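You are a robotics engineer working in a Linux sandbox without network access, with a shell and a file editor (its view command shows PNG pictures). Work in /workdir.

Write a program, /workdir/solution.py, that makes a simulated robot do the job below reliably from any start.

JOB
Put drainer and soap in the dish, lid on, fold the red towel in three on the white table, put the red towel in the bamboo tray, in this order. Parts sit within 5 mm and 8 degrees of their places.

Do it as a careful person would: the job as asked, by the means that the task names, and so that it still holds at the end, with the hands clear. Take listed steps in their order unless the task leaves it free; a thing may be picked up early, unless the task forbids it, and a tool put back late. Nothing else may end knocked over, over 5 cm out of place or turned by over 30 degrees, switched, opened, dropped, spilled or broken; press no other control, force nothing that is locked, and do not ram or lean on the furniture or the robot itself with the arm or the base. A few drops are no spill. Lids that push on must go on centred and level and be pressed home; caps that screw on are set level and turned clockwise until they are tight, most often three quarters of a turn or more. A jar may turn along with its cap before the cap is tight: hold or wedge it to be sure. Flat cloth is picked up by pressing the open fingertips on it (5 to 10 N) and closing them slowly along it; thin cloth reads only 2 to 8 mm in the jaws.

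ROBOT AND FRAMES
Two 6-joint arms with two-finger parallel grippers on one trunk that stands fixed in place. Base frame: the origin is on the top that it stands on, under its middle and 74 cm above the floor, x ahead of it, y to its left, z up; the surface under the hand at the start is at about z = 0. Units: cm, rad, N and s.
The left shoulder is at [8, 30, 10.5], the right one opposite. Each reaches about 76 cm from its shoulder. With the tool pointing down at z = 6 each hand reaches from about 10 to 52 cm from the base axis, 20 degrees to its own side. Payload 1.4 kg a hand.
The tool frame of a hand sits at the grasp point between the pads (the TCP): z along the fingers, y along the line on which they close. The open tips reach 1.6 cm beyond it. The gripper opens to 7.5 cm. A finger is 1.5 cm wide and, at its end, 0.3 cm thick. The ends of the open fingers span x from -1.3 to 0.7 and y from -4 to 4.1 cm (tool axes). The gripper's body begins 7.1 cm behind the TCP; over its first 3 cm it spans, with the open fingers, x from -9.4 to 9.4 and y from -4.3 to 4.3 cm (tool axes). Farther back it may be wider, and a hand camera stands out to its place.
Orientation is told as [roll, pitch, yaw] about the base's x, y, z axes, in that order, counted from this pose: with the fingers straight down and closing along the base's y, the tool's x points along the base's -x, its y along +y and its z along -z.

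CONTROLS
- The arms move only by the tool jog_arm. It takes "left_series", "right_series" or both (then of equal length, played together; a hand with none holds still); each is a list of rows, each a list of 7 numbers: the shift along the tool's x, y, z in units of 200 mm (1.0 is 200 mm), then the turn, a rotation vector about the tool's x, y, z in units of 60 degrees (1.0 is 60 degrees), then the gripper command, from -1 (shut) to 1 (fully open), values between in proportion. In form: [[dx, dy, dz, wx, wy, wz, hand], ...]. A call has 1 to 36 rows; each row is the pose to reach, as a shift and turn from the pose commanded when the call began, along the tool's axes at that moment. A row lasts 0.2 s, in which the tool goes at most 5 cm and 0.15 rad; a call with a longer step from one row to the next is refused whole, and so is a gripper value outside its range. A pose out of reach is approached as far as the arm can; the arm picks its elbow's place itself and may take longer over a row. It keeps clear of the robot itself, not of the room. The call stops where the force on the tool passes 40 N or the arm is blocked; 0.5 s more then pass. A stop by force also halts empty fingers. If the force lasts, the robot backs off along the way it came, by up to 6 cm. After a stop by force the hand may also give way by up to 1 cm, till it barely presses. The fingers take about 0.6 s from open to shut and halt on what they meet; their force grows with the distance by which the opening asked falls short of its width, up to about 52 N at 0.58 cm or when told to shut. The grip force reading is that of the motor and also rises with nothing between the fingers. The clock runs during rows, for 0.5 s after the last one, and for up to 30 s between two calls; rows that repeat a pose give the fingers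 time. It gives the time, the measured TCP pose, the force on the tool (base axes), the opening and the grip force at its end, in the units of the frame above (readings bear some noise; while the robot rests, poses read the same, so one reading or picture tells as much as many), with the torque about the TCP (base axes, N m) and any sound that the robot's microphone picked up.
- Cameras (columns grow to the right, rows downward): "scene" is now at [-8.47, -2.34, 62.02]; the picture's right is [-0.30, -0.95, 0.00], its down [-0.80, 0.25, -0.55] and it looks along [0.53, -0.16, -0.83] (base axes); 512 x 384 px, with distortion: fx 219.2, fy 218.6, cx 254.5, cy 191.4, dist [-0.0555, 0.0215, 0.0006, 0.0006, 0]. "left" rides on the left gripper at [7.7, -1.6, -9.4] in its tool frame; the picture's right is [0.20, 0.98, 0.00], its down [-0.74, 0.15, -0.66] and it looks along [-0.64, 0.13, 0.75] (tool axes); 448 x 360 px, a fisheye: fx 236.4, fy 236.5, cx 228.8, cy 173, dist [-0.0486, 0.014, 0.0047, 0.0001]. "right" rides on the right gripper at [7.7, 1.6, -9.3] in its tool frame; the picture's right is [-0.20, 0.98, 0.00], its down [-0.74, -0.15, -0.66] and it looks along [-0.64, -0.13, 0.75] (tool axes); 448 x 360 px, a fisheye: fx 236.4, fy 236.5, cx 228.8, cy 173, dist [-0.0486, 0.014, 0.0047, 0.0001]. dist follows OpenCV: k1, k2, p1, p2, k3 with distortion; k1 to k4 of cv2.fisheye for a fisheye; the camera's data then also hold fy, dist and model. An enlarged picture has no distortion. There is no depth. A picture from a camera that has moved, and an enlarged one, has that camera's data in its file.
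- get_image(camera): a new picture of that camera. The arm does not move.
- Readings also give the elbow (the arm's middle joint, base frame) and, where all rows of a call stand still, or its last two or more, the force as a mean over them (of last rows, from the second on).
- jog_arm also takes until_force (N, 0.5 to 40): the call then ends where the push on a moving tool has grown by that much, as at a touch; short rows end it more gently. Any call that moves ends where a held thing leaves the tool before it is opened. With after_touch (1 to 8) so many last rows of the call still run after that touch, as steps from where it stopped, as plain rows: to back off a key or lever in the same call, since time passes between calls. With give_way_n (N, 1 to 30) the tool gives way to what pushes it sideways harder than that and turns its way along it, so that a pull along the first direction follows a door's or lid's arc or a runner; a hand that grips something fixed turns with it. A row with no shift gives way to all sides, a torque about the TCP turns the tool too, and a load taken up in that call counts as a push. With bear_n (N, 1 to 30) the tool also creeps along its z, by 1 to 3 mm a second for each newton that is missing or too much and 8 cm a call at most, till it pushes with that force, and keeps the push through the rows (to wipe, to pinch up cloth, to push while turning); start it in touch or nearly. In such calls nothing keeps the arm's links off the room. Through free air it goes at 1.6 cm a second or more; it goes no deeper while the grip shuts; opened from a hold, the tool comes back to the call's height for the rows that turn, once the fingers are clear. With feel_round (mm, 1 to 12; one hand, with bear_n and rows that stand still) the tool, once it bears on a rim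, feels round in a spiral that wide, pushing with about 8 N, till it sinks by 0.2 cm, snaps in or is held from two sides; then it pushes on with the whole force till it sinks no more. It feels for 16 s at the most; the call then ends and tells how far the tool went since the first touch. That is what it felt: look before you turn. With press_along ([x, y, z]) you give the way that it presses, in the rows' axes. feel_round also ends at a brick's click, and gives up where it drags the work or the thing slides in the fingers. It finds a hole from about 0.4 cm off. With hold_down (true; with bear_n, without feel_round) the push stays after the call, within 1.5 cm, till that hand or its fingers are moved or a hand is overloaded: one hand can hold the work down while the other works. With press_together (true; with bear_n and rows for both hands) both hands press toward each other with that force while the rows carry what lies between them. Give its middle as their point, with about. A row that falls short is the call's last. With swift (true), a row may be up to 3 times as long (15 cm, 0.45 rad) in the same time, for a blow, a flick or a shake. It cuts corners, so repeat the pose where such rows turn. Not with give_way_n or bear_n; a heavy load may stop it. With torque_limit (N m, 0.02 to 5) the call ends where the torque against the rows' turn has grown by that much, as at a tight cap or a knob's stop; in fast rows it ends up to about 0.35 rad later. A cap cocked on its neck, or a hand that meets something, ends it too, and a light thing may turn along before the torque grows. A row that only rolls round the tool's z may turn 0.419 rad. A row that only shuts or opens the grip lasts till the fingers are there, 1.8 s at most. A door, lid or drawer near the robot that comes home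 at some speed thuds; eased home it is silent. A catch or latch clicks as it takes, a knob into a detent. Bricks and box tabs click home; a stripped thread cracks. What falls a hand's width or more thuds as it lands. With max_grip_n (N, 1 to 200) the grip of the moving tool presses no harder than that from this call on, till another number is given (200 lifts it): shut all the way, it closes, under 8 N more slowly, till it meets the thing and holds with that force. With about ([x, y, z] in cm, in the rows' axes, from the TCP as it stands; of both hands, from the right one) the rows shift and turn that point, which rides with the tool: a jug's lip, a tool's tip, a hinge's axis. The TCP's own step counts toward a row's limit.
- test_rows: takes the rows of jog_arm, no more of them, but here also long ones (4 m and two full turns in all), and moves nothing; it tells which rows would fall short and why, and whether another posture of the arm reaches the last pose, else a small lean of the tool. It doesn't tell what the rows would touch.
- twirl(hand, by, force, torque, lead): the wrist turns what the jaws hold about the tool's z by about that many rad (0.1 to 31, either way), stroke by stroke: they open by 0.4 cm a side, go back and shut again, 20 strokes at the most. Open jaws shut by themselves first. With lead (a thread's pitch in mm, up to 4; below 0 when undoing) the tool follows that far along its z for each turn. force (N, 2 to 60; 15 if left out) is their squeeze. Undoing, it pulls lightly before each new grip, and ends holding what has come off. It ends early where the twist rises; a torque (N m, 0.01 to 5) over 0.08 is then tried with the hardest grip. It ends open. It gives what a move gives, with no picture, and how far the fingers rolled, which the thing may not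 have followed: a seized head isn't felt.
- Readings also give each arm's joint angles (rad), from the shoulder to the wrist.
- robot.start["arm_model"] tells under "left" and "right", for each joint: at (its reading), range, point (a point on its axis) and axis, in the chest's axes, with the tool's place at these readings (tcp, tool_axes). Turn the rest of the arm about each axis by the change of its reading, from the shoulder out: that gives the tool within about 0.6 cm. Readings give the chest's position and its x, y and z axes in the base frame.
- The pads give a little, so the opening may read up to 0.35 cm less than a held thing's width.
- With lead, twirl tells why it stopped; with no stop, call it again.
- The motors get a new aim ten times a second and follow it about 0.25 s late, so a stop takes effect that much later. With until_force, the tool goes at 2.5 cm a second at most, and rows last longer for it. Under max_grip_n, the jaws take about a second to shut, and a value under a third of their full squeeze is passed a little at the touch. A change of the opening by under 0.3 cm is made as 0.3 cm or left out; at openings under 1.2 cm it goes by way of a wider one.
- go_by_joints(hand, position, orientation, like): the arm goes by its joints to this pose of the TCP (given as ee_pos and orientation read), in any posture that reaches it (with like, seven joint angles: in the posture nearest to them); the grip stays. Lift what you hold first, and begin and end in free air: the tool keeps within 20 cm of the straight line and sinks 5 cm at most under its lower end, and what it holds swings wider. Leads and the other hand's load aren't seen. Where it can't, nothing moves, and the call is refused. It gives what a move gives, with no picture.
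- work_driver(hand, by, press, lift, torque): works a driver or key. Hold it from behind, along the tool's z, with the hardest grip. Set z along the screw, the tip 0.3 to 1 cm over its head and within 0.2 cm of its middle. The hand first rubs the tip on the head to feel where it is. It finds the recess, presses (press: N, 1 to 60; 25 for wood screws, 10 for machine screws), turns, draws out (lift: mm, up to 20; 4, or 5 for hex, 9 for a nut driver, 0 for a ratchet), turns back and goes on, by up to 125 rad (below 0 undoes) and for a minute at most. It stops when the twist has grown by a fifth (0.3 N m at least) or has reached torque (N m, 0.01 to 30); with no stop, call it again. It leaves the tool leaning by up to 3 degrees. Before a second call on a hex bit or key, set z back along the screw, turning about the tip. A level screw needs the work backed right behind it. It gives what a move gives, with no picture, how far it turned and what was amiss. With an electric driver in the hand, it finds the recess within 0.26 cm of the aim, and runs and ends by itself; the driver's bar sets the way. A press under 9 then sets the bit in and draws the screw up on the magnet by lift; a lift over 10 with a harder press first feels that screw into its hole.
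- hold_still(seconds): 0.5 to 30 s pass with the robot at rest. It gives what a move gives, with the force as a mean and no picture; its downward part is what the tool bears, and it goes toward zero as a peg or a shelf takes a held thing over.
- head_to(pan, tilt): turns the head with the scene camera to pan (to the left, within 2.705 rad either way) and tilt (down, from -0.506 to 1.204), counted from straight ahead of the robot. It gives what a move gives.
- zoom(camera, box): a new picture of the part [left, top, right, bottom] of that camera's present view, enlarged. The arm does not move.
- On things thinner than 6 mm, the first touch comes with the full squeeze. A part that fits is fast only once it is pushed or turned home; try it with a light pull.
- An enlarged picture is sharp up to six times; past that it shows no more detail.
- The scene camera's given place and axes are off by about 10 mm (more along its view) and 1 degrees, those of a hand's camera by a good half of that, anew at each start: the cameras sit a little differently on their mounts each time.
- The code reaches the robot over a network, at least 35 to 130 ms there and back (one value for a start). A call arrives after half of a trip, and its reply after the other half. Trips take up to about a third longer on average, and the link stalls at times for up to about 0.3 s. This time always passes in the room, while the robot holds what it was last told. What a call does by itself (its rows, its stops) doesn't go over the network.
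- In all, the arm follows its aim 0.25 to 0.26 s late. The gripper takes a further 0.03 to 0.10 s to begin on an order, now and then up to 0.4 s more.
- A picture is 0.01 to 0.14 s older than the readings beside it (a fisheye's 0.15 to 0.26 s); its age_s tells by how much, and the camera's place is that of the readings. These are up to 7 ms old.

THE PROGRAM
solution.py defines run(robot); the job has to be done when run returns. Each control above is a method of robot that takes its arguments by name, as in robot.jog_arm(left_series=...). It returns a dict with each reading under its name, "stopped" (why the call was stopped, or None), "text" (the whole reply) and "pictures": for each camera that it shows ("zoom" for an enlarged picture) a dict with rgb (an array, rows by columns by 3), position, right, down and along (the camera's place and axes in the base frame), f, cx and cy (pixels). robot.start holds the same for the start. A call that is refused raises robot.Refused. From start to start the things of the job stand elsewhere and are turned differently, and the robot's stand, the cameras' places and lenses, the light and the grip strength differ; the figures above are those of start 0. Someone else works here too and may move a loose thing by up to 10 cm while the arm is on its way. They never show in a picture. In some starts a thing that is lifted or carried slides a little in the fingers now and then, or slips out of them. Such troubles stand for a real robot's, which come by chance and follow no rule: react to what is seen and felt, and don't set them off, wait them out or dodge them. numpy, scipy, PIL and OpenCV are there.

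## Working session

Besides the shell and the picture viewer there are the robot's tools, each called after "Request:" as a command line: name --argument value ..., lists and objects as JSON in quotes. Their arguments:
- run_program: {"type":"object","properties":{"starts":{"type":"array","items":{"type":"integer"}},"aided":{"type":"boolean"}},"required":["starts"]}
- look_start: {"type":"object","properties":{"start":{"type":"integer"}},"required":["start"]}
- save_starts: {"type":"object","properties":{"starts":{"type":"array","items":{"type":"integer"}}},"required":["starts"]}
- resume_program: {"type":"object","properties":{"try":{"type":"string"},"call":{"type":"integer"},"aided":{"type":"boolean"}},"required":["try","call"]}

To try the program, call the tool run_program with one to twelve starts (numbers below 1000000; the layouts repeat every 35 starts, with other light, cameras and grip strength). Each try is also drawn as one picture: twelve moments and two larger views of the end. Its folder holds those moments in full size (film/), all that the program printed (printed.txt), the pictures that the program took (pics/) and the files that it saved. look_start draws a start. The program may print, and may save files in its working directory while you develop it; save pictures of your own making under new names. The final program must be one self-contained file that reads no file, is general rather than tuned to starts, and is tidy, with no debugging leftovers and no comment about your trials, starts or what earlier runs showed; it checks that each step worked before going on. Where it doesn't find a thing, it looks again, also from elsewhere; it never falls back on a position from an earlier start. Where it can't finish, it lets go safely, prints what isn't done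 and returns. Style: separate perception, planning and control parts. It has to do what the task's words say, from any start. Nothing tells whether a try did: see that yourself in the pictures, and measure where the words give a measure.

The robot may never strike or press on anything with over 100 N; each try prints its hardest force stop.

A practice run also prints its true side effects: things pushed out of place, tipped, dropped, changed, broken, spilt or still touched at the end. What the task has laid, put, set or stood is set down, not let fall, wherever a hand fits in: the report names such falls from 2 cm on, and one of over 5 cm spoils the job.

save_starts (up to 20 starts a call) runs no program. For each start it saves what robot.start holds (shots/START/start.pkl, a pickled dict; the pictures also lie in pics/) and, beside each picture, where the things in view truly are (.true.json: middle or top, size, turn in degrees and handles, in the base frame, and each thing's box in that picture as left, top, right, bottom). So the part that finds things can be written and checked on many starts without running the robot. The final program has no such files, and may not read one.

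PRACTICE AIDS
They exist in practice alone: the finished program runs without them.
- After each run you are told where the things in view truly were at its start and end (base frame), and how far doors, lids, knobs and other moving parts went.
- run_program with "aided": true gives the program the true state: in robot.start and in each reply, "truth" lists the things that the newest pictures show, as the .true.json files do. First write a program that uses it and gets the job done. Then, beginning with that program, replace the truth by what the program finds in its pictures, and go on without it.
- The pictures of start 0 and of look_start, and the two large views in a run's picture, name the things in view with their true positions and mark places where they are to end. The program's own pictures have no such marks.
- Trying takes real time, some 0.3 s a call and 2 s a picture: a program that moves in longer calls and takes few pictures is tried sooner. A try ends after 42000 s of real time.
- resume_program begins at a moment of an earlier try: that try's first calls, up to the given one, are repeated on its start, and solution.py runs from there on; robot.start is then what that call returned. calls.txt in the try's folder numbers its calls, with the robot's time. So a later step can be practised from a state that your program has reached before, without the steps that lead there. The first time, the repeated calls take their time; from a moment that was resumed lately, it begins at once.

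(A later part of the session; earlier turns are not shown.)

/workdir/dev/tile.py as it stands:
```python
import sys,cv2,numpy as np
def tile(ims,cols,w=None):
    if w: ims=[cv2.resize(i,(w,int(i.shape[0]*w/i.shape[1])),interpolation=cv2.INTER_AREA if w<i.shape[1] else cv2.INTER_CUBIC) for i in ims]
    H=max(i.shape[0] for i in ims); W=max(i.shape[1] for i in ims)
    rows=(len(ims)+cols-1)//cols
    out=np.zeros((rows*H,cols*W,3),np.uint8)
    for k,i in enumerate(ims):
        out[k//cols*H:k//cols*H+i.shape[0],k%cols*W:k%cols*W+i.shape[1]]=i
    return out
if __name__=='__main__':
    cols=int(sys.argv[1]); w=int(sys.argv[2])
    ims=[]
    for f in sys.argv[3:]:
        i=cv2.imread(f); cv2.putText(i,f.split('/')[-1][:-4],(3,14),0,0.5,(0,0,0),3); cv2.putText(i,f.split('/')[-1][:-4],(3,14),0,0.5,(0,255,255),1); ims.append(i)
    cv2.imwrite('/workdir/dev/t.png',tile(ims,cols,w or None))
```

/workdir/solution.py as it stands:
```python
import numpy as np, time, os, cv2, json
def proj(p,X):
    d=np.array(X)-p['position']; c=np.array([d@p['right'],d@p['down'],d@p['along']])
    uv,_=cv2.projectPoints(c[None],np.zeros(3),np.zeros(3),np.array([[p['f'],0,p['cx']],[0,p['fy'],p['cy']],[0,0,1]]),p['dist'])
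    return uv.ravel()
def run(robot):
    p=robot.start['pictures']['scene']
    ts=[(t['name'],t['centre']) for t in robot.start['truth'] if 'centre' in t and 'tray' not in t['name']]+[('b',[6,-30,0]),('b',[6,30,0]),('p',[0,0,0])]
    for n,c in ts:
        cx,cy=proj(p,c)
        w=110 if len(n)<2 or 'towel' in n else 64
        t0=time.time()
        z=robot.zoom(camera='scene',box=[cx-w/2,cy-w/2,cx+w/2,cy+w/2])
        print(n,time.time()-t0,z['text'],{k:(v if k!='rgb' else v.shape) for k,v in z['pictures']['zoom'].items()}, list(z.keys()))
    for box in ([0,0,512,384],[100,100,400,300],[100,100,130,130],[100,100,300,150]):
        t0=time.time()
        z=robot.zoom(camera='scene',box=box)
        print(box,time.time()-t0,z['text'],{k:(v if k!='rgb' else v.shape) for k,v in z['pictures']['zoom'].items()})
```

View /workdir/dev/t.png

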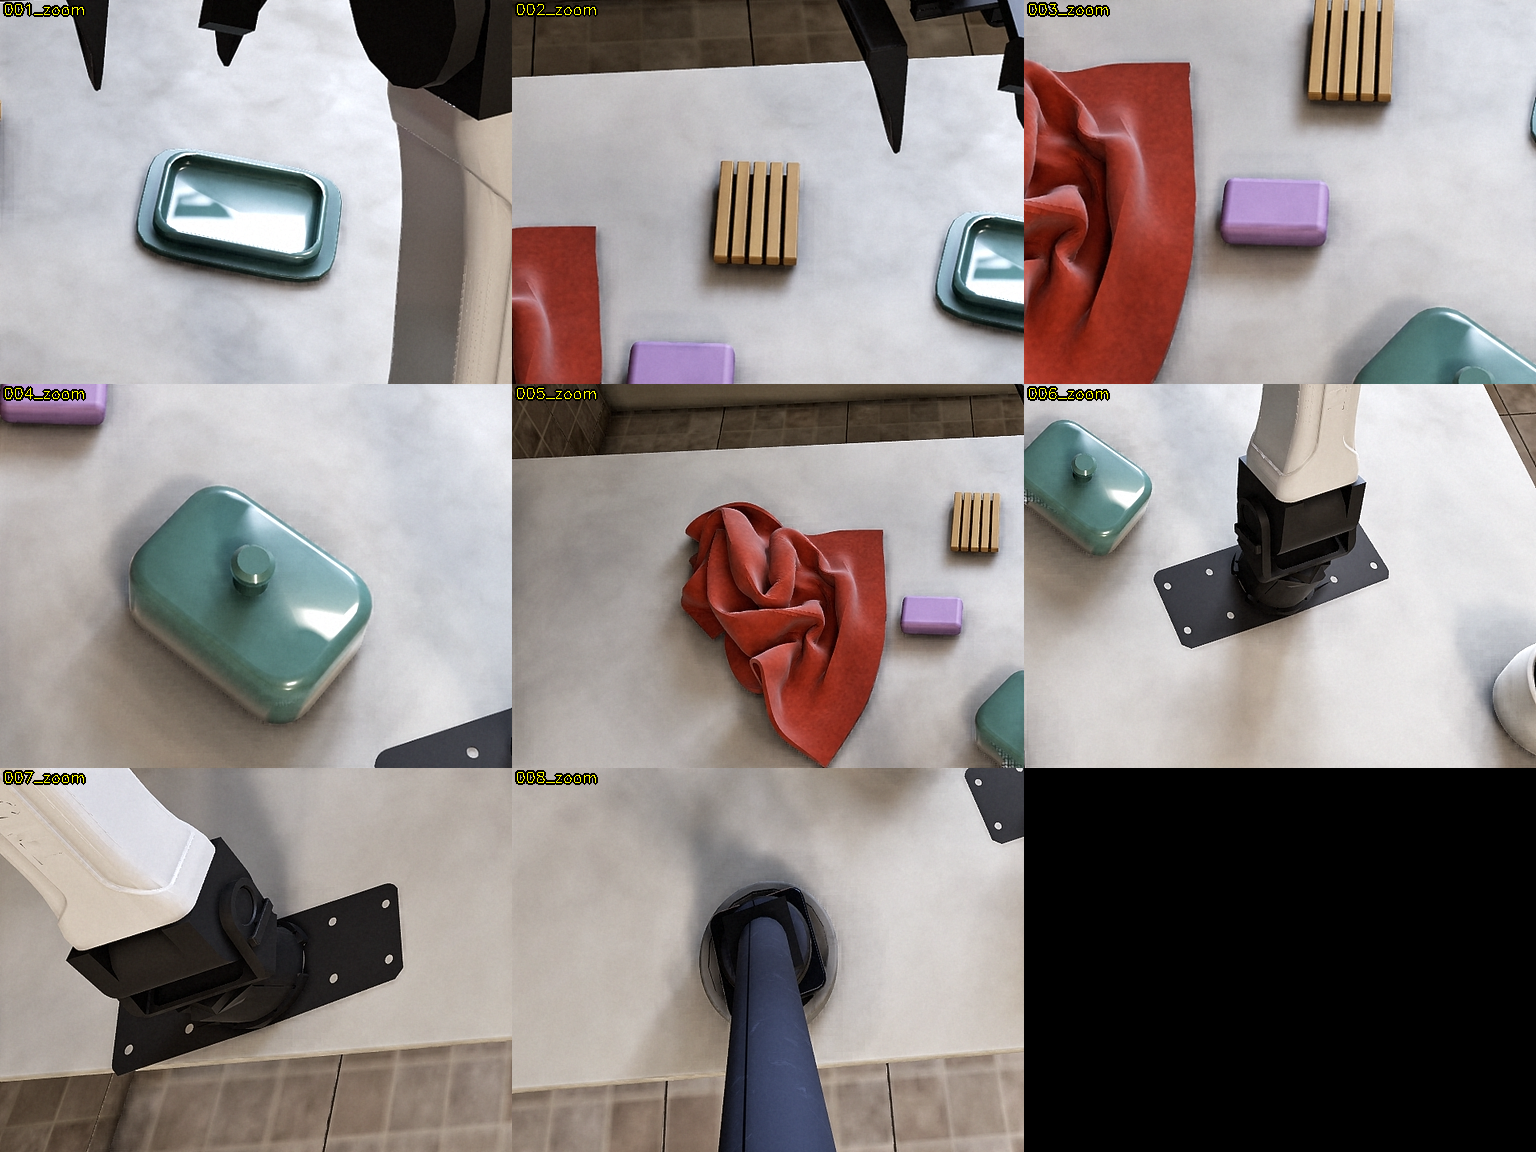

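```bash
cd /workdir; mkdir -p dev/exp; cat > dev/k0.py <<'E'
import numpy as np, time, os, cv2, json, pickle
from scipy.spatial.transform import Rotation as Rot
DOWN=np.diag([-1.,1.,-1.])
SIDE={'left':1.0,'right':-1.0}
L1,L2,L3,BEND=26.4,25.23,7.40,0.2403
W2T=np.array([4.41,0,16.63])
LIM=np.array([[-2.58,3.02],[-1.536,2.059],[0.035,3.054],[-1.536,1.536],[0.035,3.107],[-2.059,2.059]])
def rz(a): c,s=np.cos(a),np.sin(a); return np.array([[c,-s,0],[s,c,0],[0,0,1.]])
def ry(a): c,s=np.cos(a),np.sin(a); return np.array([[c,0,s],[0,1.,0],[-s,0,c]])
def rx(a): c,s=np.cos(a),np.sin(a); return np.array([[1.,0,0],[0,c,-s],[0,s,c]])
def from_rpy(o): return Rot.from_euler('xyz',o).as_matrix()@DOWN
def to_rpy(R): return Rot.from_matrix(R@DOWN).as_euler('xyz')
def fk(hand,q):
    s=SIDE[hand]; A=rz(-s*q[0]); p=np.array([6,30*s,10.48])+A@[2,0,0]
    e=p+A@ry(q[1])@[0,0,L1]; w0=e+A@ry(q[1]+q[2]-BEND)@[0,0,L2]
    B=A@ry(q[1]+q[2]+q[3]); w=w0+B@[0,0,L3]
    R=B@rx(-s*(q[4]-np.pi/2))@rz(-s*q[5])
    return w+R@W2T,R,(p,e,w0,w)
def ik(hand,pos,R):
    s=SIDE[hand]; w=pos-R@W2T-[6,30*s,10.48]
    az=np.arctan2(w[1],w[0]); M=rz(-az)@R
    pitch=np.arctan2(M[0,2],M[2,2])%(2*np.pi); side=-np.arcsin(np.clip(M[1,2],-1,1)); roll=np.arctan2(M[1,0],M[1,1])
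    r=np.hypot(w[0],w[1])-2-L3*np.sin(pitch); h=w[2]-L3*np.cos(pitch)
    c=(r*r+h*h-L1*L1-L2*L2)/(2*L1*L2)
    if abs(c)>1: return None
    el=np.arccos(c); sh=np.arctan2(r,h)-np.arctan2(L2*np.sin(el),L1+L2*c)
    return np.array([-s*az,sh,el+BEND,pitch-sh-el-BEND,np.pi/2-s*side,-s*roll])
def ok(q,m=0.03): return q is not None and np.all(q>LIM[:,0]+m) and np.all(q<LIM[:,1]-m)
def tool(yaw,tilt=0,toward=None):
    if toward is None: toward=yaw
    return rz(toward)@ry(-tilt)@rz(yaw-toward)@DOWN
def proj(p,X):
    X=np.atleast_2d(X).astype(float); d=X-p['position']; c=np.c_[d@p['right'],d@p['down'],d@p['along']]
    K=np.array([[p['f'],0,p['cx']],[0,p.get('fy',p['f']),p['cy']],[0,0,1]])
    if p.get('model')=='fisheye': uv,_=cv2.fisheye.projectPoints(c[None],np.zeros(3),np.zeros(3),K,np.array(p['dist']))
    else: uv,_=cv2.projectPoints(c,np.zeros(3),np.zeros(3),K,np.array(p.get('dist',np.zeros(5)),float))
    return uv.reshape(-1,2)
class Ctl:
    def __init__(s,robot):
        s.robot=robot; s.r=robot.start; s.cmd={h:s.pose(h) for h in SIDE}; s.grip={h:1.0 for h in SIDE}; s.log=[]; s.n=0
    def pose(s,h): return np.array(s.r[h+'_ee_pos']),from_rpy(s.r[h+'_orientation'])
    def q(s,h): return np.delete(s.r[h+'_joint angles'],2)
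    def call(s,name,**kw):
        r=getattr(s.robot,name)(**kw); s.n+=1
        if 'left_ee_pos' in r: s.r=r
        s.last=r
        s.log.append((s.n,name,kw,r,{h:s.cmd[h] for h in SIDE}))
        return r
    def save(s): pickle.dump((s.robot.start,s.log),open('log.pkl','wb'))
    def goj(s,h,p,R):
        p=np.array(p,float); s.cmd[h]=(p,R)
        return s.call('go_by_joints',hand=h,position=list(map(float,p)),orientation=list(map(float,to_rpy(R))))
    def rows(s,paths,**kw):
        n=max(len(v) for v in paths.values())
        for i in range(0,n,36):
            a={}
            for h,path in paths.items():
                path=(list(path)+[path[-1]]*(n-len(path)))[i:i+36]
                p0,R0=s.cmd[h]
                a[h+'_series']=[[*map(float,R0.T@(p-p0)/20),*map(float,Rot.from_matrix(R0.T@R).as_rotvec()/(np.pi/3)),float(g)] for p,R,g in path]
                s.cmd[h]=path[-1][:2]; s.grip[h]=path[-1][2]
            r=s.call('jog_arm',**a,**kw)
            if r['stopped']:
                for h in paths: s.cmd[h]=s.pose(h)
                break
        return r
    def line(s,goals,step=3.,turn=0.13,hold=0,**kw):
        n=1; G={}
        for h,g in goals.items():
            p0,R0=s.cmd[h]; p=np.array(g[0],float); R=g[1] if len(g)>1 and g[1] is not None else R0
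            v=Rot.from_matrix(R0.T@R).as_rotvec(); G[h]=(p0,R0,p,v,g[2] if len(g)>2 else s.grip[h])
            n=max(n,int(np.ceil(np.linalg.norm(p-p0)/step)),int(np.ceil(np.linalg.norm(v)/turn)))
        ts=list(np.arange(1,n+1)/n)+[1]*hold
        return s.rows({h:[(p0+(p-p0)*t,R0@Rot.from_rotvec(v*t).as_matrix(),g) for t in ts] for h,(p0,R0,p,v,g) in G.items()},**kw)
    def show(s,h,tag=''):
        p,R=s.pose(h); pc,Rc=s.cmd[h]
        print(s.n,tag,'t',s.r['time'],h,'pos',p,'err',(p-pc).round(2),np.degrees(Rot.from_matrix(R@Rc.T).as_rotvec()).round(1),'F',s.r[h+'_wrist_force'],'w',s.r[h+'_width'],s.r[h+'_gripper_force'],s.r['stopped'] or '')
    def truth(s,key):
        return next((t for t in s.last['truth'] if key in t['name']),None)
    def zoom_at(s,X,w,cam='scene',view=None):
        view=view or s.view
        cx,cy=proj(view,X)[0]
        return s.call('zoom',camera=cam,box=[float(cx-w/2),float(cy-w*3/8),float(cx+w/2),float(cy+w*3/8)])['pictures']['zoom']
E
cat > dev/t1.py <<'E'
exec(open('/workdir/dev/k0.py').read())
for s in (0,11,16):
    st=pickle.load(open(f'/workdir/shots/{s}/start.pkl','rb'))
    for h in SIDE:
        q=np.delete(st[h+'_joint angles'],2); p,R,_=fk(h,q)
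        print(p.round(2),st[h+'_ee_pos'],to_rpy(R).round(3),st[h+'_orientation'],(ik(h,p,R)-q).round(4))
for z in (1,6,10,15,20,30,40,50,60):
    print('z',z,end=' ')
    for tilt in (0,15,30,45,60,75,90):
        rs=[r for r in np.arange(2,80,0.5) if ok(ik('left',np.array([6+r,30,z]),tool(0,np.radians(tilt))))]
        print(tilt,(rs[0],rs[-1]) if rs else None,end=' | ')
    print()
E
python3 dev/t1.py | sed 's/np.float64//g'
cat > dev/exp/e1.py <<'E'
def run(robot):
    c=Ctl(robot); c.last=robot.start
    T={t['name']:t for t in robot.start['truth']}
    c.call('head_to',pan=0,tilt=1.1); c.view=c.call('get_image',camera='scene')['pictures']['scene']
    for X in ([6,-30,0],[6,30,0]): c.zoom_at(X,110)
    h='right'
    for n,t in T.items():
        if 'centre' in t and 'size' in t and 'tray' not in n:
            X=np.array(t['centre']); az=np.arctan2(X[1]+30,X[0]-6)
            for dy,z in ((0,11),(1.2,11),(-1.2,11),(0,7.5 if 'lid' in n else 4)):
                t0=time.time()
                try: c.goj(h,[X[0],X[1],z+(2 if 'lid' in n else 0)],tool(az+dy))
                except robot.Refused as e: print('refused',e); continue
                c.show(h,n+' %.1f'%(time.time()-t0))
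                c.call('get_image',camera='right')
                c.zoom_at(c.pose(h)[0]-[0,0,3],90)
            c.line({h:([X[0],X[1],12],)}); c.show(h,'up')
    c.goj(h,[35,-20,9],tool(0)); c.show(h)
    for d in ([.2,0,0],[-.2,0,0],[0,.2,0],[0,-.2,0],[0,0,-.2],[0,0,.2]):
        for i in range(5):
            c.line({h:(c.cmd[h][0]+d,)}); c.show(h,str(d))
    c.save()
E
cat dev/k0.py dev/exp/e1.py > solution.py
```

```text
[39.7  29.42 12.72] [39.71, 29.42, 12.73] [-0.011  0.013  0.004] [-0.01, 0.012, 0.003] [-0. -0.  0. -0.  0. -0.]
[ 39.4  -29.43  12.64] [39.41, -29.42, 12.65] [0.011 0.036 0.001] [0.013, 0.035, 0.001] [-0. -0.  0. -0.  0. -0.]
[39.88 29.45 11.57] [39.86, 29.47, 11.58] [-0.012  0.005  0.003] [-0.012, 0.005, 0.004] [-0.  0. -0.  0.  0. -0.]
[ 19.75 -62.7   11.78] [19.81, -62.71, 11.79] [-0.015  0.008 -0.007] [-0.016, 0.007, -0.006] [ 0.  0.  0. -0.  0. -0.]
[39.81 29.45 11.48] [39.85, 29.46, 11.5] [-0.012  0.008  0.003] [-0.012, 0.007, 0.003] [-0. -0.  0. -0.  0. -0.]
[ 17.25 -53.57  11.93] [17.27, -53.57, 11.99] [-0.001  0.003 -0.004] [-0.001, 0.002, -0.004] [ 0. -0.  0. -0.  0.  0.]
z 1 0 ((2.0), (46.5)) | 15 ((2.0), (53.0)) | 30 ((6.5), (60.0)) | 45 ((13.5), (66.0)) | 60 ((27.5), (71.5)) | 75 ((33.5), (75.5)) | 90 ((52.0), (77.0)) | 
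z 6 0 ((2.0), (44.0)) | 15 ((2.5), (51.5)) | 30 ((4.5), (58.0)) | 45 ((11.0), (65.0)) | 60 ((18.0), (70.5)) | 75 ((31.5), (75.0)) | 90 ((45.0), (77.5)) | 
z 10 0 ((4.5), (40.5)) | 15 ((4.0), (49.5)) | 30 ((4.5), (56.5)) | 45 ((9.0), (63.5)) | 60 ((15.5), (69.5)) | 75 ((22.0), (74.5)) | 90 ((34.5), (77.5)) | 
z 15 0 ((12.0), (33.0)) | 15 ((8.0), (45.5)) | 30 ((6.0), (53.5)) | 45 ((9.0), (61.0)) | 60 ((12.5), (68.0)) | 75 ((19.5), (73.0)) | 90 ((28.5), (76.5)) | 
z 20 0 None | 15 ((14.5), (39.0)) | 30 ((9.0), (50.0)) | 45 ((9.0), (58.0)) | 60 ((12.5), (65.5)) | 75 ((15.5), (71.5)) | 90 ((22.0), (75.5)) | 
z 30 0 None | 15 None | 30 ((27.5), (31.5)) | 45 ((12.0), (48.5)) | 60 ((12.5), (58.0)) | 75 ((15.0), (66.0)) | 90 ((17.0), (71.5)) | 
z 40 0 None | 15 None | 30 None | 45 None | 60 ((14.5), (45.0)) | 75 ((15.0), (56.5)) | 90 ((17.0), (64.5)) | 
z 50 0 None | 15 None | 30 None | 45 None | 60 None | 75 ((17.5), (36.5)) | 90 ((17.0), (53.0)) | 
z 60 0 None | 15 None | 30 None | 45 None | 60 None | 75 None | 90 None | 
```

Request:
run_program --starts '[0]' --aided true

```text
start 0: the program ran to its end; ended at 49 s after 85 calls; force stops 0; side effects: none; picture: runs/006_start0/film.png
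truly, at the start (base frame, cm): teal soap dish middle [36.2, -34.8, 0.7], turned 57.0 degrees; slatted soap drainer middle [46.4, -19.6, 0.7], turned 160.0 degrees; purple soap bar middle [35.4, -11.2, 1.0], turned -110.0 degrees; teal china lid middle [18.6, -16.9, 3.2], turned -149.0 degrees; red towel middle [43.0, 4.0, 1.8], its own corners [[56.0, 10.4, 0.3], [40.1, 10.7, 0.3], [22.4, 2.6, 0.5], [48.8, -9.4, 0.3]], 33% lying open; white table top [31.8, 7.7, 0.0], turned 76.0 degrees; bamboo tray inside top [47.2, 46.7, 0.6], turned 97.0 degrees; bamboo tray middle [47.2, 46.7, 1.4], turned 97.0 degrees
truly, at the end (base frame, cm): teal soap dish middle [36.2, -34.8, 0.7], turned 57.0 degrees; slatted soap drainer middle [46.4, -19.6, 0.7], turned 160.0 degrees; purple soap bar middle [35.4, -11.2, 1.0], turned -110.0 degrees; teal china lid middle [18.6, -16.9, 3.2], turned -149.0 degrees; red towel middle [43.0, 4.0, 1.8], its own corners [[56.0, 10.4, 0.3], [40.1, 10.7, 0.3], [22.4, 2.6, 0.5], [48.8, -9.4, 0.3]], 33% lying open; white table top [31.8, 7.7, 0.0], turned 76.0 degrees; bamboo tray inside top [47.2, 46.7, 0.6], turned 97.0 degrees; bamboo tray middle [47.2, 46.7, 1.4], turned 97.0 degrees
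 35.11 -19.96   8.75] err [ 0.11 -0.16 -0.25] [-0.2  0.5  0.2] F [3.7, 1.2, -0.2] w 7.5 0.1 
66 [0, 0.2, 0] t 35.7 right pos [ 35.07 -19.83   8.77] err [ 0.07 -0.23 -0.23] [-0.2  0.5  0.2] F [1.3, -0.9, -1.3] w 7.5 0.1 
67 [0, 0.2, 0] t 36.5 right pos [ 34.98 -19.65   8.77] err [-0.02 -0.25 -0.23] [-0.2  0.5  0.1] F [0.2, 0.2, -1.3] w 7.5 0.1 
68 [0, 0.2, 0] t 37.2 right pos [ 34.93 -19.4    8.77] err [-0.07 -0.2  -0.23] [-0.2  0.5  0.1] F [0.3, -0.7, -0.7] w 7.5 0.0 
69 [0, 0.2, 0] t 38.0 right pos [ 34.88 -19.25   8.77] err [-0.12 -0.25 -0.23] [-0.2  0.4  0.1] F [1.9, -0.3, -0.5] w 7.5 0.1 
70 [0, -0.2, 0] t 38.7 right pos [ 34.88 -19.26   8.77] err [-0.12 -0.06 -0.23] [-0.2  0.5  0.1] F [-0.5, -0.3, -1.5] w 7.5 0.2 
71 [0, -0.2, 0] t 39.5 right pos [ 34.94 -19.36   8.77] err [-0.06  0.04 -0.23] [-0.2  0.4 -0.1] F [2.1, 0.1, 0.4] w 7.5 0.1 
72 [0, -0.2, 0] t 40.2 right pos [ 34.96 -19.41   8.77] err [-0.04  0.19 -0.23] [-0.2  0.4  0. ] F [2.3, 0.9, -0.2] w 7.5 0.0 
73 [0, -0.2, 0] t 41.0 right pos [ 34.96 -19.6    8.74] err [-0.04  0.2  -0.26] [-0.3  0.5 -0.1] F [-0.5, 1.6, -0.6] w 7.5 0.0 
74 [0, -0.2, 0] t 41.7 right pos [ 35.04 -19.8    8.74] err [ 0.04  0.2  -0.26] [-0.3  0.5 -0.1] F [1.7, 2.3, 0.3] w 7.5 0.0 
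75 [0, 0, -0.2] t 42.5 right pos [ 35.02 -19.81   8.7 ] err [ 0.02  0.19 -0.1 ] [-0.3  0.5 -0.1] F [2.8, 1.7, 1.2] w 7.5 0.1 
76 [0, 0, -0.2] t 43.2 right pos [ 34.93 -19.85   8.46] err [-0.07  0.15 -0.14] [-0.3  0.6 -0.1] F [6.7, 2.3, 2.1] w 7.5 0.1 
77 [0, 0, -0.2] t 43.9 right pos [ 34.86 -19.87   8.29] err [-0.14  0.13 -0.11] [-0.3  0.7 -0.1] F [7.5, 2.6, 2.4] w 7.5 0.0 
78 [0, 0, -0.2] t 44.7 right pos [ 34.89 -19.85   8.22] err [-0.11  0.15  0.02] [-0.3  0.7 -0.1] F [3.2, 1.3, 1.0] w 7.5 0.0 
79 [0, 0, -0.2] t 45.4 right pos [ 34.89 -19.87   8.01] err [-0.11  0.13  0.01] [-0.3  0.6 -0.1] F [3.7, 2.1, 0.6] w 7.5 0.0 
80 [0, 0, 0.2] t 46.3 right pos [ 34.89 -19.89   8.02] err [-0.11  0.11 -0.18] [-0.3  0.6 -0.1] F [1.7, 0.6, -0.2] w 7.5 0.1 
81 [0, 0, 0.2] t 47.0 right pos [ 34.88 -19.89   8.03] err [-0.12  0.11 -0.37] [-0.3  0.7 -0.1] F [-0.4, 0.1, -1.2] w 7.5 0.0 
82 [0, 0, 0.2] t 47.8 right pos [ 34.86 -19.9    8.04] err [-0.14  0.1  -0.56] [-0.3  0.7 -0.1] F [-1.0, 0.4, -1.8] w 7.5 0.1 
83 [0, 0, 0.2] t 48.6 right pos [ 34.87 -19.89   8.1 ] err [-0.13  0.11 -0.7 ] [-0.3  0.7 -0.1] F [-3.5, 0.6, -2.4] w 7.5 0.1 
84 [0, 0, 0.2] t 49.3 right pos [ 34.94 -19.87   8.34] err [-0.06  0.13 -0.66] [-0.3  0.6 -0.1] F [-0.9, 0.1, -2.4] w 7.5 0.1
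```

```bash
cd /workdir; head -32 runs/006_start0/printed.txt | cut -c1-170; ls runs/006_start0/pics | grep png | tr '\n' ' '; python3 dev/tile.py 4 384 $(ls runs/006_start0/pics/0[0-9][1-9]_right.png runs/006_start0/pics/0[1-9]0_right.png | sort)
```

```text
5 teal soap dish 1.0 t 2.4 right pos [ 36.34 -34.67  10.87] err [ 0.14  0.13 -0.13] [ 0.5  0.4 -0.4] F [8.2, -1.0, 2.8] w 7.5 0.0 
8 teal soap dish 1.2 t 3.6 right pos [ 36.14 -34.81  10.82] err [-0.06 -0.01 -0.18] [ 0.2  0.9 -0.5] F [3.5, 0.9, 0.6] w 7.5 0.0 
11 teal soap dish 1.8 t 5.2 right pos [ 36.05 -34.55  10.84] err [-0.15  0.25 -0.16] [0.4 0.8 0.8] F [-0.1, 0.7, -1.2] w 7.5 0.1 
14 teal soap dish 1.0 t 6.5 right pos [ 36.28 -34.94   4.63] err [ 0.08 -0.14  0.63] [ 0.  -0.5 -0.5] F [0.6, -0.2, 1.7] w 7.5 0.0 
17 up t 7.7 right pos [ 36.2  -34.9   11.36] err [ 0.   -0.1  -0.64] [ 0.3  0.9 -0.5] F [-1.1, -0.9, -3.2] w 7.5 0.1 
refused it found no way there; nothing moved
18 slatted soap drainer 1.0 t 9.1 right pos [ 46.37 -19.4   11.3 ] err [-0.03  0.2   0.3 ] [ 0.5 -0.8 -0.3] F [-3.5, -1.2, -1.2] w 7.5 0.1 
21 slatted soap drainer 1.4 t 10.8 right pos [ 46.31 -19.34  11.23] err [-0.09  0.26  0.23] [ 0.1 -0.4  0.5] F [-11.0, -1.7, -4.1] w 7.5 0.0 
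24 slatted soap drainer 1.1 t 12.0 right pos [ 46.41 -19.72   4.76] err [ 0.01 -0.12  0.76] [ 0.2 -0.5 -0.3] F [-7.6, -2.2, -0.1] w 7.5 0.0 
27 up t 13.3 right pos [ 46.44 -19.71   9.59] err [ 0.04 -0.11 -2.41] [ 0.4 -0.6 -0.3] F [-2.5, -0.6, -1.4] w 7.5 0.2 
28 purple soap bar 1.0 t 14.3 right pos [ 35.19 -11.28  10.31] err [-0.21 -0.08 -0.69] [-0.6  1.3  0.2] F [5.6, 3.4, 1.2] w 7.5 0.0 
31 purple soap bar 1.3 t 15.6 right pos [ 35.47 -11.27  10.73] err [ 0.07 -0.07 -0.27] [-0.3  0.9 -0.6] F [1.0, 0.3, -0.4] w 7.5 0.0 
34 purple soap bar 1.6 t 17.2 right pos [ 35.25 -10.97  10.66] err [-0.15  0.23 -0.34] [-0.3  0.9  0.6] F [0.8, 1.0, 0.3] w 7.5 0.1 
37 purple soap bar 1.2 t 18.4 right pos [ 35.42 -11.37   4.56] err [ 0.02 -0.17  0.56] [ 0.2 -0.1 -0.5] F [-3.6, -4.0, 0.5] w 7.5 0.0 
40 up t 19.7 right pos [ 35.55 -11.22  11.32] err [ 0.15 -0.02 -0.68] [-0.2  0.5 -0.4] F [-1.6, -1.1, -3.1] w 7.5 0.0 
41 teal china lid 1.1 t 20.9 right pos [ 18.77 -16.82  13.07] err [0.17 0.08 0.07] [-0.1  0.5  0.3] F [4.4, 2.8, 1.8] w 7.5 0.1 
44 teal china lid 1.0 t 22.1 right pos [ 18.92 -16.51  13.06] err [0.32 0.39 0.06] [ 0.7 -0.2 -0.7] F [2.5, 0.5, 0.4] w 7.5 0.0 
47 teal china lid 1.8 t 23.6 right pos [ 18.81 -16.62  12.99] err [ 0.21  0.28 -0.01] [ 0.3 -0.3  0.6] F [2.2, 1.1, 2.4] w 7.5 0.0 
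50 teal china lid 1.4 t 24.8 right pos [ 18.6  -16.92   9.92] err [ 0.   -0.02  0.42] [ 0.4 -0.2 -0.7] F [0.2, -1.5, 2.1] w 7.5 0.0 
53 up t 25.7 right pos [ 18.61 -16.95  11.81] err [ 0.01 -0.05 -0.19] [ 0.3  0.  -0.8] F [-0.1, -1.4, -3.3] w 7.5 0.1 
54  t 26.7 right pos [ 34.63 -20.07   9.12] err [-0.37 -0.07  0.12] [0.  0.  0.2] F [-6.4, -1.6, -2.5] w 7.5 0.2 
55 [0.2, 0, 0] t 27.5 right pos [ 34.88 -20.05   9.07] err [-0.32 -0.05  0.07] [-0.1 -0.1  0.2] F [-3.3, 0.0, -0.7] w 7.5 0.2 
56 [0.2, 0, 0] t 28.2 right pos [ 35.11 -20.02   9.06] err [-0.29 -0.02  0.06] [-0.1 -0.1  0.1] F [-6.1, -0.9, -3.9] w 7.5 0.1 
57 [0.2, 0, 0] t 29.0 right pos [ 35.35 -19.93   9.05] err [-0.25  0.07  0.05] [ 0.  -0.2  0.1] F [-3.8, -0.5, -1.0] w 7.5 0.1 
58 [0.2, 0, 0] t 29.7 right pos [ 35.59 -19.94   9.08] err [-0.21  0.06  0.08] [ 0.  -0.4  0. ] F [-4.0, -0.4, -1.5] w 7.5 0.0 
59 [0.2, 0, 0] t 30.5 right pos [ 35.95 -19.9    9.13] err [-0.05  0.1   0.13] [ 0.1 -0.6  0. ] F [-4.5, -1.0, -2.1] w 7.5 0.0 
60 [-0.2, 0, 0] t 31.2 right pos [ 35.95 -19.89   9.12] err [0.15 0.11 0.12] [ 0.1 -0.7  0. ] F [-2.0, 0.3, -0.5] w 7.5 0.0 
61 [-0.2, 0, 0] t 32.0 right pos [ 35.94 -19.88   9.12] err [0.34 0.12 0.12] [ 0.1 -0.7  0. ] F [2.6, 1.3, 2.2] w 7.5 0.1 
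62 [-0.2, 0, 0] t 32.7 right pos [ 35.58 -19.95   8.86] err [ 0.18  0.05 -0.14] [-0.1  0.   0. ] F [3.9, 1.6, 1.4] w 7.5 0.0 
63 [-0.2, 0, 0] t 33.5 right pos [ 35.38 -19.98   8.76] err [ 0.18  0.02 -0.24] [-0.2  0.3  0.1] F [6.0, 1.8, 1.7] w 7.5 0.0 
64 [-0.2, 0, 0] t 34.2 right pos [ 35.19 -20.03   8.7 ] err [ 0.19 -0.03 -0.3 ] [-0.3  0.5  0.1] F [4.0, 1.7, 1.0] w 7.5 0.0 
65 [0, 0.2, 0] t 35.0 right pos [ 35.11 -19.96   8.75] err [ 0.11 -0.16 -0.25] [-0.2  0.5  0.2] F [3.7, 1.2, -0.2] w 7.5 0.1 
000_left.png 000_right.png 000_scene.png 002_scene.png 003_zoom.png 004_zoom.png 006_right.png 007_zoom.png 009_right.png 010_zoom.png 012_right.png 013_zoom.png 016_right.png 017_zoom.png 021_right.png 022_zoom.png 024_right.png 025_zoom.png 028_right.png 029_zoom.png 032_right.png 033_zoom.png 035_right.png 036_zoom.png 039_right.png 040_zoom.png 042_right.png 043_zoom.png 046_right.png 047_zoom.png 049_right.png 050_zoom.png 053_right.png 054_zoom.png 056_right.png 057_zoom.png ls: cannot access 'runs/006_start0/pics/0[1-9]0_right.png': No such file or directory
```

View /workdir/dev/t.png

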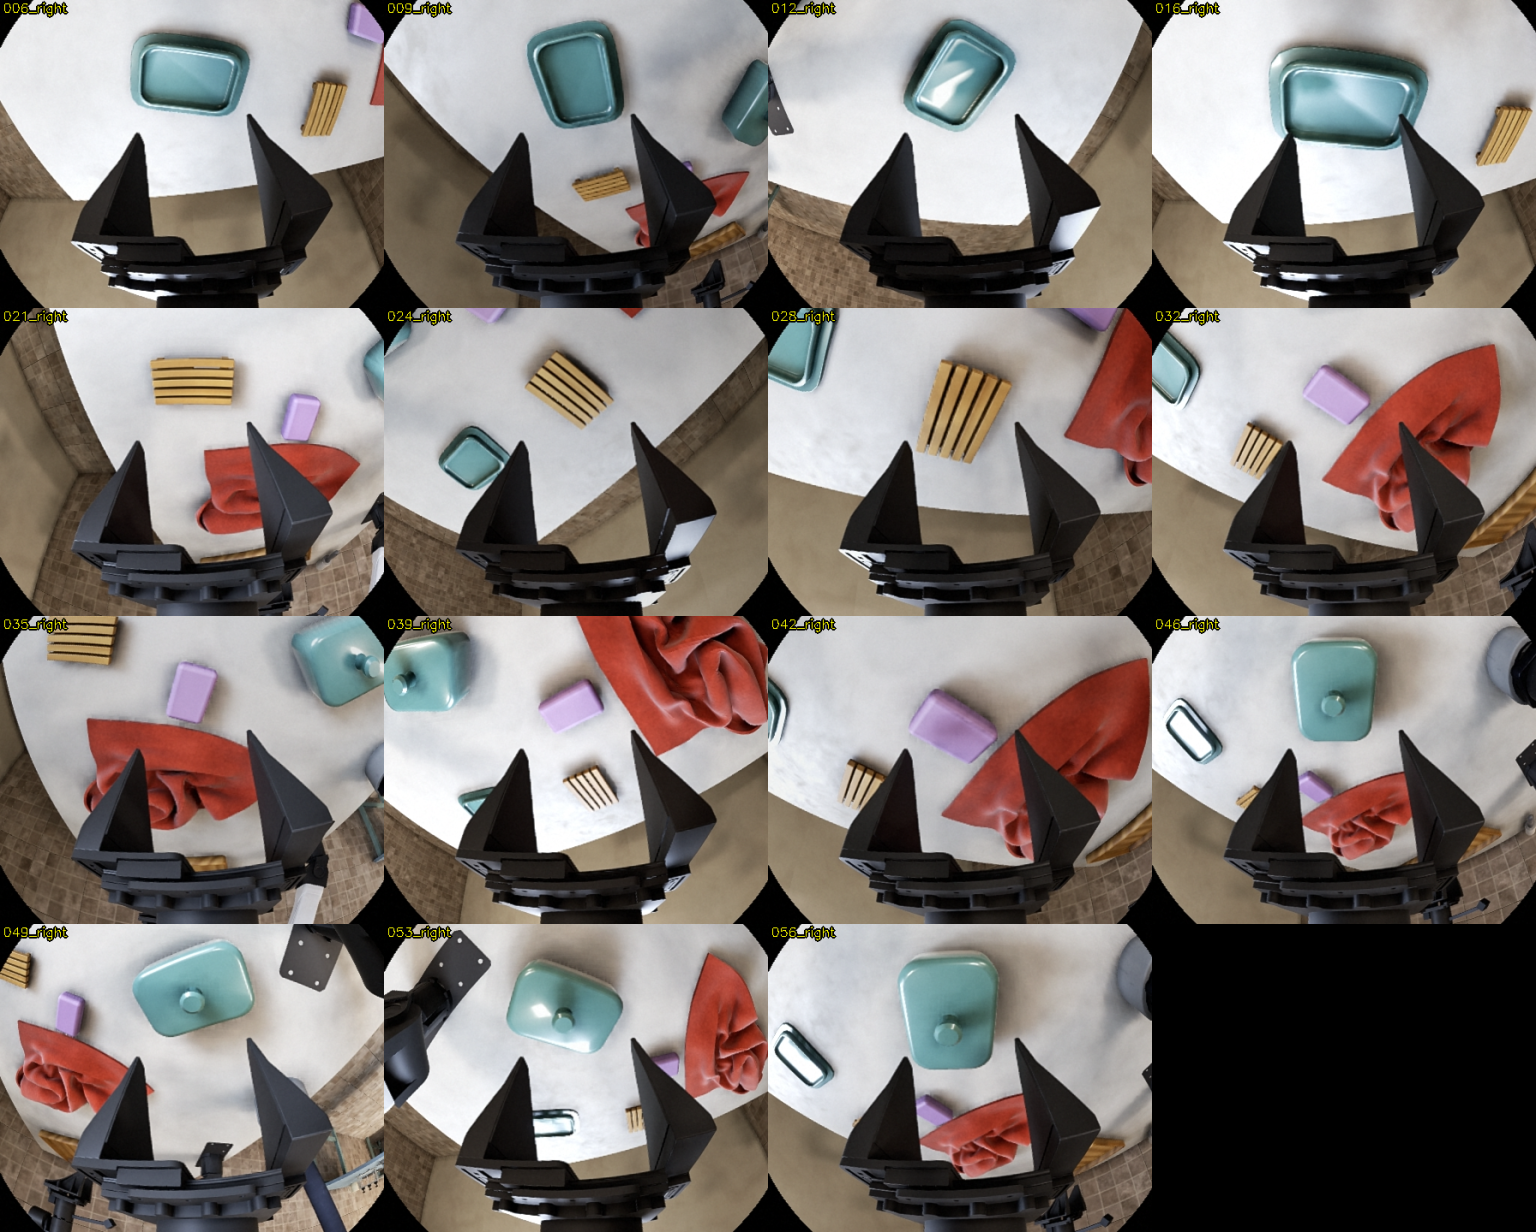

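```bash
cd /workdir; cat > dev/exp/e2.py <<'E'
def pinch(c,h,xy,R,open_=4.5,z0=5):
    g=open_/3.75-1
    c.goj(h,[xy[0],xy[1],9],R); c.show(h,'above')
    c.line({h:([xy[0],xy[1],3.0],R,g)},step=2); c.show(h,'near')
    c.call('get_image',camera=h)
    c.line({h:([xy[0],xy[1],0.0],R,g)},step=.5,until_force=5); c.show(h,'touch')
    p,Rc=c.cmd[h]
    gs=list(np.linspace(g,-1,10))
    r=c.rows({h:[(p,Rc,g)]*3+[(p,Rc,x) for x in gs]+[(p,Rc,-1)]*2},bear_n=7); c.show(h,'shut'); print([l for l in r['text'].split('\n') if not l.startswith(('left_','right_','chest','head'))])
    c.cmd[h]=c.pose(h)
    c.call('get_image',camera=h)
    c.line({h:(c.cmd[h][0]+[0,0,4],R)},step=1.5); c.show(h,'lift')
    c.call('get_image',camera=h)
def run(robot):
    c=Ctl(robot); c.last=robot.start
    c.call('head_to',pan=0,tilt=0.9); c.view=c.call('get_image',camera='scene')['pictures']['scene']
    C=np.array(c.truth('towel')['own_corners'])
    c.zoom_at([35,0,0],160)
    e=(C[2]-C[3])[:2]; e/=np.linalg.norm(e); n=np.array([e[1],-e[0]])
    if n[1]<0: n=-n
    yaw=np.arctan2(-e[1],-e[0])
    print(C,e,n,yaw)
    t0=time.time()
    pinch(c,'right',C[3,:2]+e*2+n*3,tool(yaw+np.pi/2,0.1,0.6))
    c.zoom_at([35,0,0],160)
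    pinch(c,'left',C[2,:2]-e*3+n*2.5,tool(yaw-np.pi/4))
    c.zoom_at([35,0,0],160)
    print(time.time()-t0,c.truth('towel'))
    c.line({'left':([25,12,12],tool(-0.4,0.3)),'right':([35,-12,12],tool(0.4,0.3))},step=2); c.show('left'); c.show('right')
    c.zoom_at([35,0,10],200); print(time.time()-t0,c.truth('towel'))
    c.line({'left':([40,13,30],tool(-0.3,1.0)),'right':([40,-13,30],tool(0.3,1.0))},step=2); c.show('left'); c.show('right')
    c.zoom_at([35,0,10],260); print(time.time()-t0,c.truth('towel'))
    c.line({'left':([45,13,50],tool(-0.3,1.55)),'right':([45,-13,50],tool(0.3,1.55))},step=2); c.show('left'); c.show('right')
    c.call('get_image',camera='scene'); print(time.time()-t0,c.truth('towel'))
    c.call('get_image',camera='left');c.call('get_image',camera='right')
    c.line({'left':([55,13,40],tool(-0.3,1.3)),'right':([55,-13,40],tool(0.3,1.3))},step=2); c.show('left'); c.show('right')
    c.call('get_image',camera='scene'); print(time.time()-t0,c.truth('towel'))
    c.line({'left':([16,13,5],tool(-0.9,0.3)),'right':([16,-13,5],tool(0.9,0.3))},step=2); c.show('left'); c.show('right')
    c.call('get_image',camera='scene'); print(time.time()-t0,c.truth('towel'))
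    c.save()
E
cat dev/k0.py dev/exp/e2.py > solution.py
```

```text
(no output)
```

Request:
run_program --starts '[34]' --aided true

```text
start 34: the program ran to its end; ended at 47 s after 33 calls; force stops 0; side effects: welcome towel is still touched; picture: runs/007_start34/film.png
truly, at the start (base frame, cm): teal soap dish middle [35.0, -34.4, 0.7], turned -171.0 degrees; slatted soap drainer middle [48.6, -37.9, 0.7], turned 149.0 degrees; purple soap bar middle [53.7, -4.4, 1.0], turned -70.0 degrees; teal china lid middle [32.9, -19.9, 3.2], turned 169.0 degrees; red towel middle [34.2, 2.3, 2.0], its own corners [[48.4, 7.0, 1.0], [31.9, 9.5, 0.3], [14.0, 2.5, 0.3], [39.5, -10.2, 0.5]], 33% lying open; white table top [27.7, 4.6, 0.0], turned 77.0 degrees; bamboo tray inside top [42.2, 43.5, 0.6], turned 71.0 degrees; bamboo tray middle [42.2, 43.5, 1.4], turned 71.0 degrees
truly, at the end (base frame, cm): teal soap dish middle [35.0, -34.4, 0.7], turned -171.0 degrees; slatted soap drainer middle [48.6, -37.9, 0.7], turned 149.0 degrees; purple soap bar middle [53.7, -4.4, 1.0], turned -70.0 degrees; teal china lid middle [32.9, -19.9, 3.2], turned 169.0 degrees; red towel middle [35.0, 1.3, 0.8], its own corners [[48.1, -12.5, 0.3], [47.9, 17.0, 0.3], [18.4, 12.0, 0.3], [14.7, -14.7, 3.1]], 77% lying open; white table top [27.7, 4.6, 0.0], turned 77.0 degrees; bamboo tray inside top [42.2, 43.5, 0.6], turned 71.0 degrees; bamboo tray middle [42.2, 43.5, 1.4], turned 71.0 degrees
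, 1.0] w 0.31 50.2 
22  t 32.6 right pos [ 34.93 -11.27   9.62] err [-0.07  0.73 -2.38] [0.9 0.9 1.3] F [6.0, 5.9, 1.2] w 0.27 49.7 
171.3077163696289 {'name': 'red towel', 'centre': [34.8, 2.8, 3.5], 'corners': [[31.5, -12.4, 7.8], [33.6, -12.4, 9.2], [48.5, 6.8, 1.3], [24.2, 12.7, 7.1]], 'top_z': 10.2, 'own_corners': [[48.5, 6.8, 1.3], [31.9, 9.5, 0.3], [24.5, 10.4, 5.2], [32.0, -12.6, 9.6]], 'lies_open': 0.25}
24  t 35.8 left pos [39.54 12.46 27.59] err [-0.46 -0.54 -2.41] [ 0.6  2.4 -1.4] F [-5.4, 1.2, -6.6] w 0.31 49.6 
24  t 35.8 right pos [ 39.93 -12.19  26.92] err [-0.07  0.81 -3.08] [0.9 1.9 1.7] F [-2.4, 0.4, -4.6] w 0.27 49.5 
200.62922048568726 {'name': 'red towel', 'centre': [41.1, 2.3, 12.2], 'corners': [[31.8, 10.0, 0.3], [37.5, -13.0, 24.4], [45.6, -9.0, 16.1], [42.3, 14.0, 23.0]], 'top_z': 28.5, 'own_corners': [[48.2, 7.3, 0.7], [31.8, 10.0, 0.3], [41.1, 10.7, 23.1], [37.5, -13.0, 24.4]], 'lies_open': 0.19}
26  t 38.6 left pos [45.22 12.27 47.16] err [ 0.22 -0.73 -2.84] [ 0.9  2.4 -1.1] F [-4.7, -0.3, -9.3] w 0.31 50.7 
26  t 38.6 right pos [ 45.   -12.69  47.12] err [ 0.    0.31 -2.88] [0.  1.3 0.9] F [-2.7, 0.6, -5.2] w 0.27 49.5 
223.2731511592865 {'name': 'red towel', 'centre': [47.5, 1.5, 30.0], 'corners': [[44.8, 16.1, 8.0], [44.0, -12.9, 43.2], [49.8, -12.1, 7.5], [47.7, 15.7, 36.7]], 'top_z': 49.2, 'own_corners': [[49.8, -12.1, 7.5], [44.8, 16.1, 8.0], [48.5, 8.7, 44.8], [44.0, -12.9, 43.2]], 'lies_open': 0.11}
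30  t 41.0 left pos [55.03 12.27 37.83] err [ 0.03 -0.73 -2.17] [ 0.6  0.8 -1. ] F [-8.3, 1.6, -9.1] w 0.31 50.0 
30  t 41.0 right pos [ 54.91 -12.52  37.92] err [-0.09  0.48 -2.08] [ 0.5 -0.3  0.9] F [-2.7, 1.0, -2.4] w 0.27 50.1 
240.8103175163269 {'name': 'red towel', 'centre': [57.9, 1.2, 20.5], 'corners': [[55.2, 15.8, 1.8], [53.0, -12.9, 0.3], [57.2, -13.1, 6.2], [58.8, 15.4, 26.8]], 'top_z': 39.5, 'own_corners': [[53.0, -12.9, 0.3], [55.4, 15.6, 0.3], [58.2, 9.2, 34.6], [53.3, -12.9, 34.5]], 'lies_open': 0.14}
32  t 47.1 left pos [16.5  12.15  4.08] err [ 0.5  -0.85 -0.92] [-1.9 -0.1  0.3] F [1.9, -1.3, 2.9] w 0.31 50.2 
32  t 47.1 right pos [ 16.75 -11.98   3.46] err [ 0.75  1.02 -1.54] [ 2.8 -1.  -0.7] F [2.0, 1.9, 2.2] w 0.27 50.2 
295.53938698768616 {'name': 'red towel', 'centre': [35.0, 1.3, 0.8], 'corners': [[15.9, 13.6, 2.0], [14.7, -14.7, 3.1], [53.2, -12.2, 1.9], [52.9, 17.1, 0.4]], 'top_z': 3.5, 'own_corners': [[48.1, -12.5, 0.3], [47.9, 17.0, 0.3], [18.4, 12.0, 0.3], [14.7, -14.7, 3.1]], 'lies_open': 0.77}
```

```bash
cd /workdir; head -24 runs/007_start34/printed.txt | cut -c1-270; python3 dev/tile.py 4 384 $(ls runs/007_start34/pics/*.png | grep -v 000_ | tail -n +2)
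```

```text
[[ 48.4   7.    1. ]
 [ 31.9   9.5   0.3]
 [ 14.    2.5   0.3]
 [ 39.5 -10.2   0.5]] [-0.89512815  0.44580892] [0.44580892 0.89512815] -0.46207775157770437
4 above t 2.6 right pos [38.69 -6.49  9.22] err [-0.36  0.13  0.22] [ 0.6  0.4 -0.3] F [0.1, 0.7, 0.0] w 7.49 0.0 
5 near t 3.8 right pos [39.01 -6.24  3.78] err [-0.04  0.38  0.78] [ 1.1 -0.5 -0.2] F [1.0, 1.5, 3.2] w 4.49 0.0 
7 touch t 5.6 right pos [38.9  -6.21  2.38] err [0. 0. 0.] [0. 0. 0.] F [-0.6, 0.6, 1.3] w 4.49 0.1 stopped in row 6 (right hand): the force on the tool changed by as much as was asked; the commanded pose now lies on the row's line, as far along as the tool got
8 shut t 14.7 right pos [38.88 -6.    1.98] err [-0.02  0.21 -0.4 ] [ 0.7 -0.   0.1] F [1.2, 1.4, 10.8] w 0.47 8.8 
['time: 14.7', "right joints allow a turn about the tool's z of: [2.618, -1.571]"]
10 lift t 16.0 right pos [38.96 -6.01  3.74] err [ 0.08 -0.01 -2.24] [ 0.1  0.3 -0. ] F [-7.5, -6.7, -2.6] w 0.43 4.8 
13 above t 17.7 left pos [17.93  3.68  9.17] err [0.13 0.28 0.17] [ 0.  -0.4  0.8] F [-1.0, -1.3, 1.3] w 7.49 0.1 
14 near t 18.8 left pos [17.9   3.29  3.56] err [ 0.1  -0.11  0.56] [-0.3 -0.5  0.5] F [-0.2, -0.8, 2.4] w 4.49 0.1 
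16 touch t 20.5 left pos [17.82  3.4   2.61] err [0. 0. 0.] [0. 0. 0.] F [2.3, -3.0, 1.2] w 4.49 0.0 stopped in row 5 (left hand): the force on the tool changed by as much as was asked; the commanded pose now lies on the row's line, as far along as the tool got
17 shut t 29.1 left pos [17.83  3.4   2.36] err [ 0.01  0.   -0.25] [-0.5 -0.2 -0.4] F [0.4, -0.6, 10.7] w 0.7 14.8 
['time: 29.1', "left joints allow a turn about the tool's z of: [2.094, -2.269]"]
19 lift t 30.3 left pos [17.84  3.5   4.27] err [ 0.01  0.1  -2.09] [0.9 0.4 0.1] F [-2.9, 4.1, -2.4] w 0.51 4.6 
152.95398116111755 {'name': 'red towel', 'centre': [34.1, 2.3, 2.0], 'corners': [[15.1, 2.9, 0.3], [37.4, -10.1, 3.1], [48.5, 6.9, 1.3], [25.6, 9.1, 0.4]], 'top_z': 6.0, 'own_corners': [[48.5, 6.9, 1.3], [31.9, 9.5, 0.3], [15.1, 2.9, 0.3], [37.8, -9.3, 4.7]], 'lies_open
22  t 32.6 left pos [25.03 11.4  10.46] err [ 0.03 -0.6  -1.54] [ 0.   1.2 -1.6] F [1.8, -3.2, 1.0] w 0.31 50.2 
22  t 32.6 right pos [ 34.93 -11.27   9.62] err [-0.07  0.73 -2.38] [0.9 0.9 1.3] F [6.0, 5.9, 1.2] w 0.27 49.7 
171.3077163696289 {'name': 'red towel', 'centre': [34.8, 2.8, 3.5], 'corners': [[31.5, -12.4, 7.8], [33.6, -12.4, 9.2], [48.5, 6.8, 1.3], [24.2, 12.7, 7.1]], 'top_z': 10.2, 'own_corners': [[48.5, 6.8, 1.3], [31.9, 9.5, 0.3], [24.5, 10.4, 5.2], [32.0, -12.6, 9.6]], 'lies
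24  t 35.8 left pos [39.54 12.46 27.59] err [-0.46 -0.54 -2.41] [ 0.6  2.4 -1.4] F [-5.4, 1.2, -6.6] w 0.31 49.6 
24  t 35.8 right pos [ 39.93 -12.19  26.92] err [-0.07  0.81 -3.08] [0.9 1.9 1.7] F [-2.4, 0.4, -4.6] w 0.27 49.5 
200.62922048568726 {'name': 'red towel', 'centre': [41.1, 2.3, 12.2], 'corners': [[31.8, 10.0, 0.3], [37.5, -13.0, 24.4], [45.6, -9.0, 16.1], [42.3, 14.0, 23.0]], 'top_z': 28.5, 'own_corners': [[48.2, 7.3, 0.7], [31.8, 10.0, 0.3], [41.1, 10.7, 23.1], [37.5, -13.0, 24.4]
26  t 38.6 left pos [45.22 12.27 47.16] err [ 0.22 -0.73 -2.84] [ 0.9  2.4 -1.1] F [-4.7, -0.3, -9.3] w 0.31 50.7 
```

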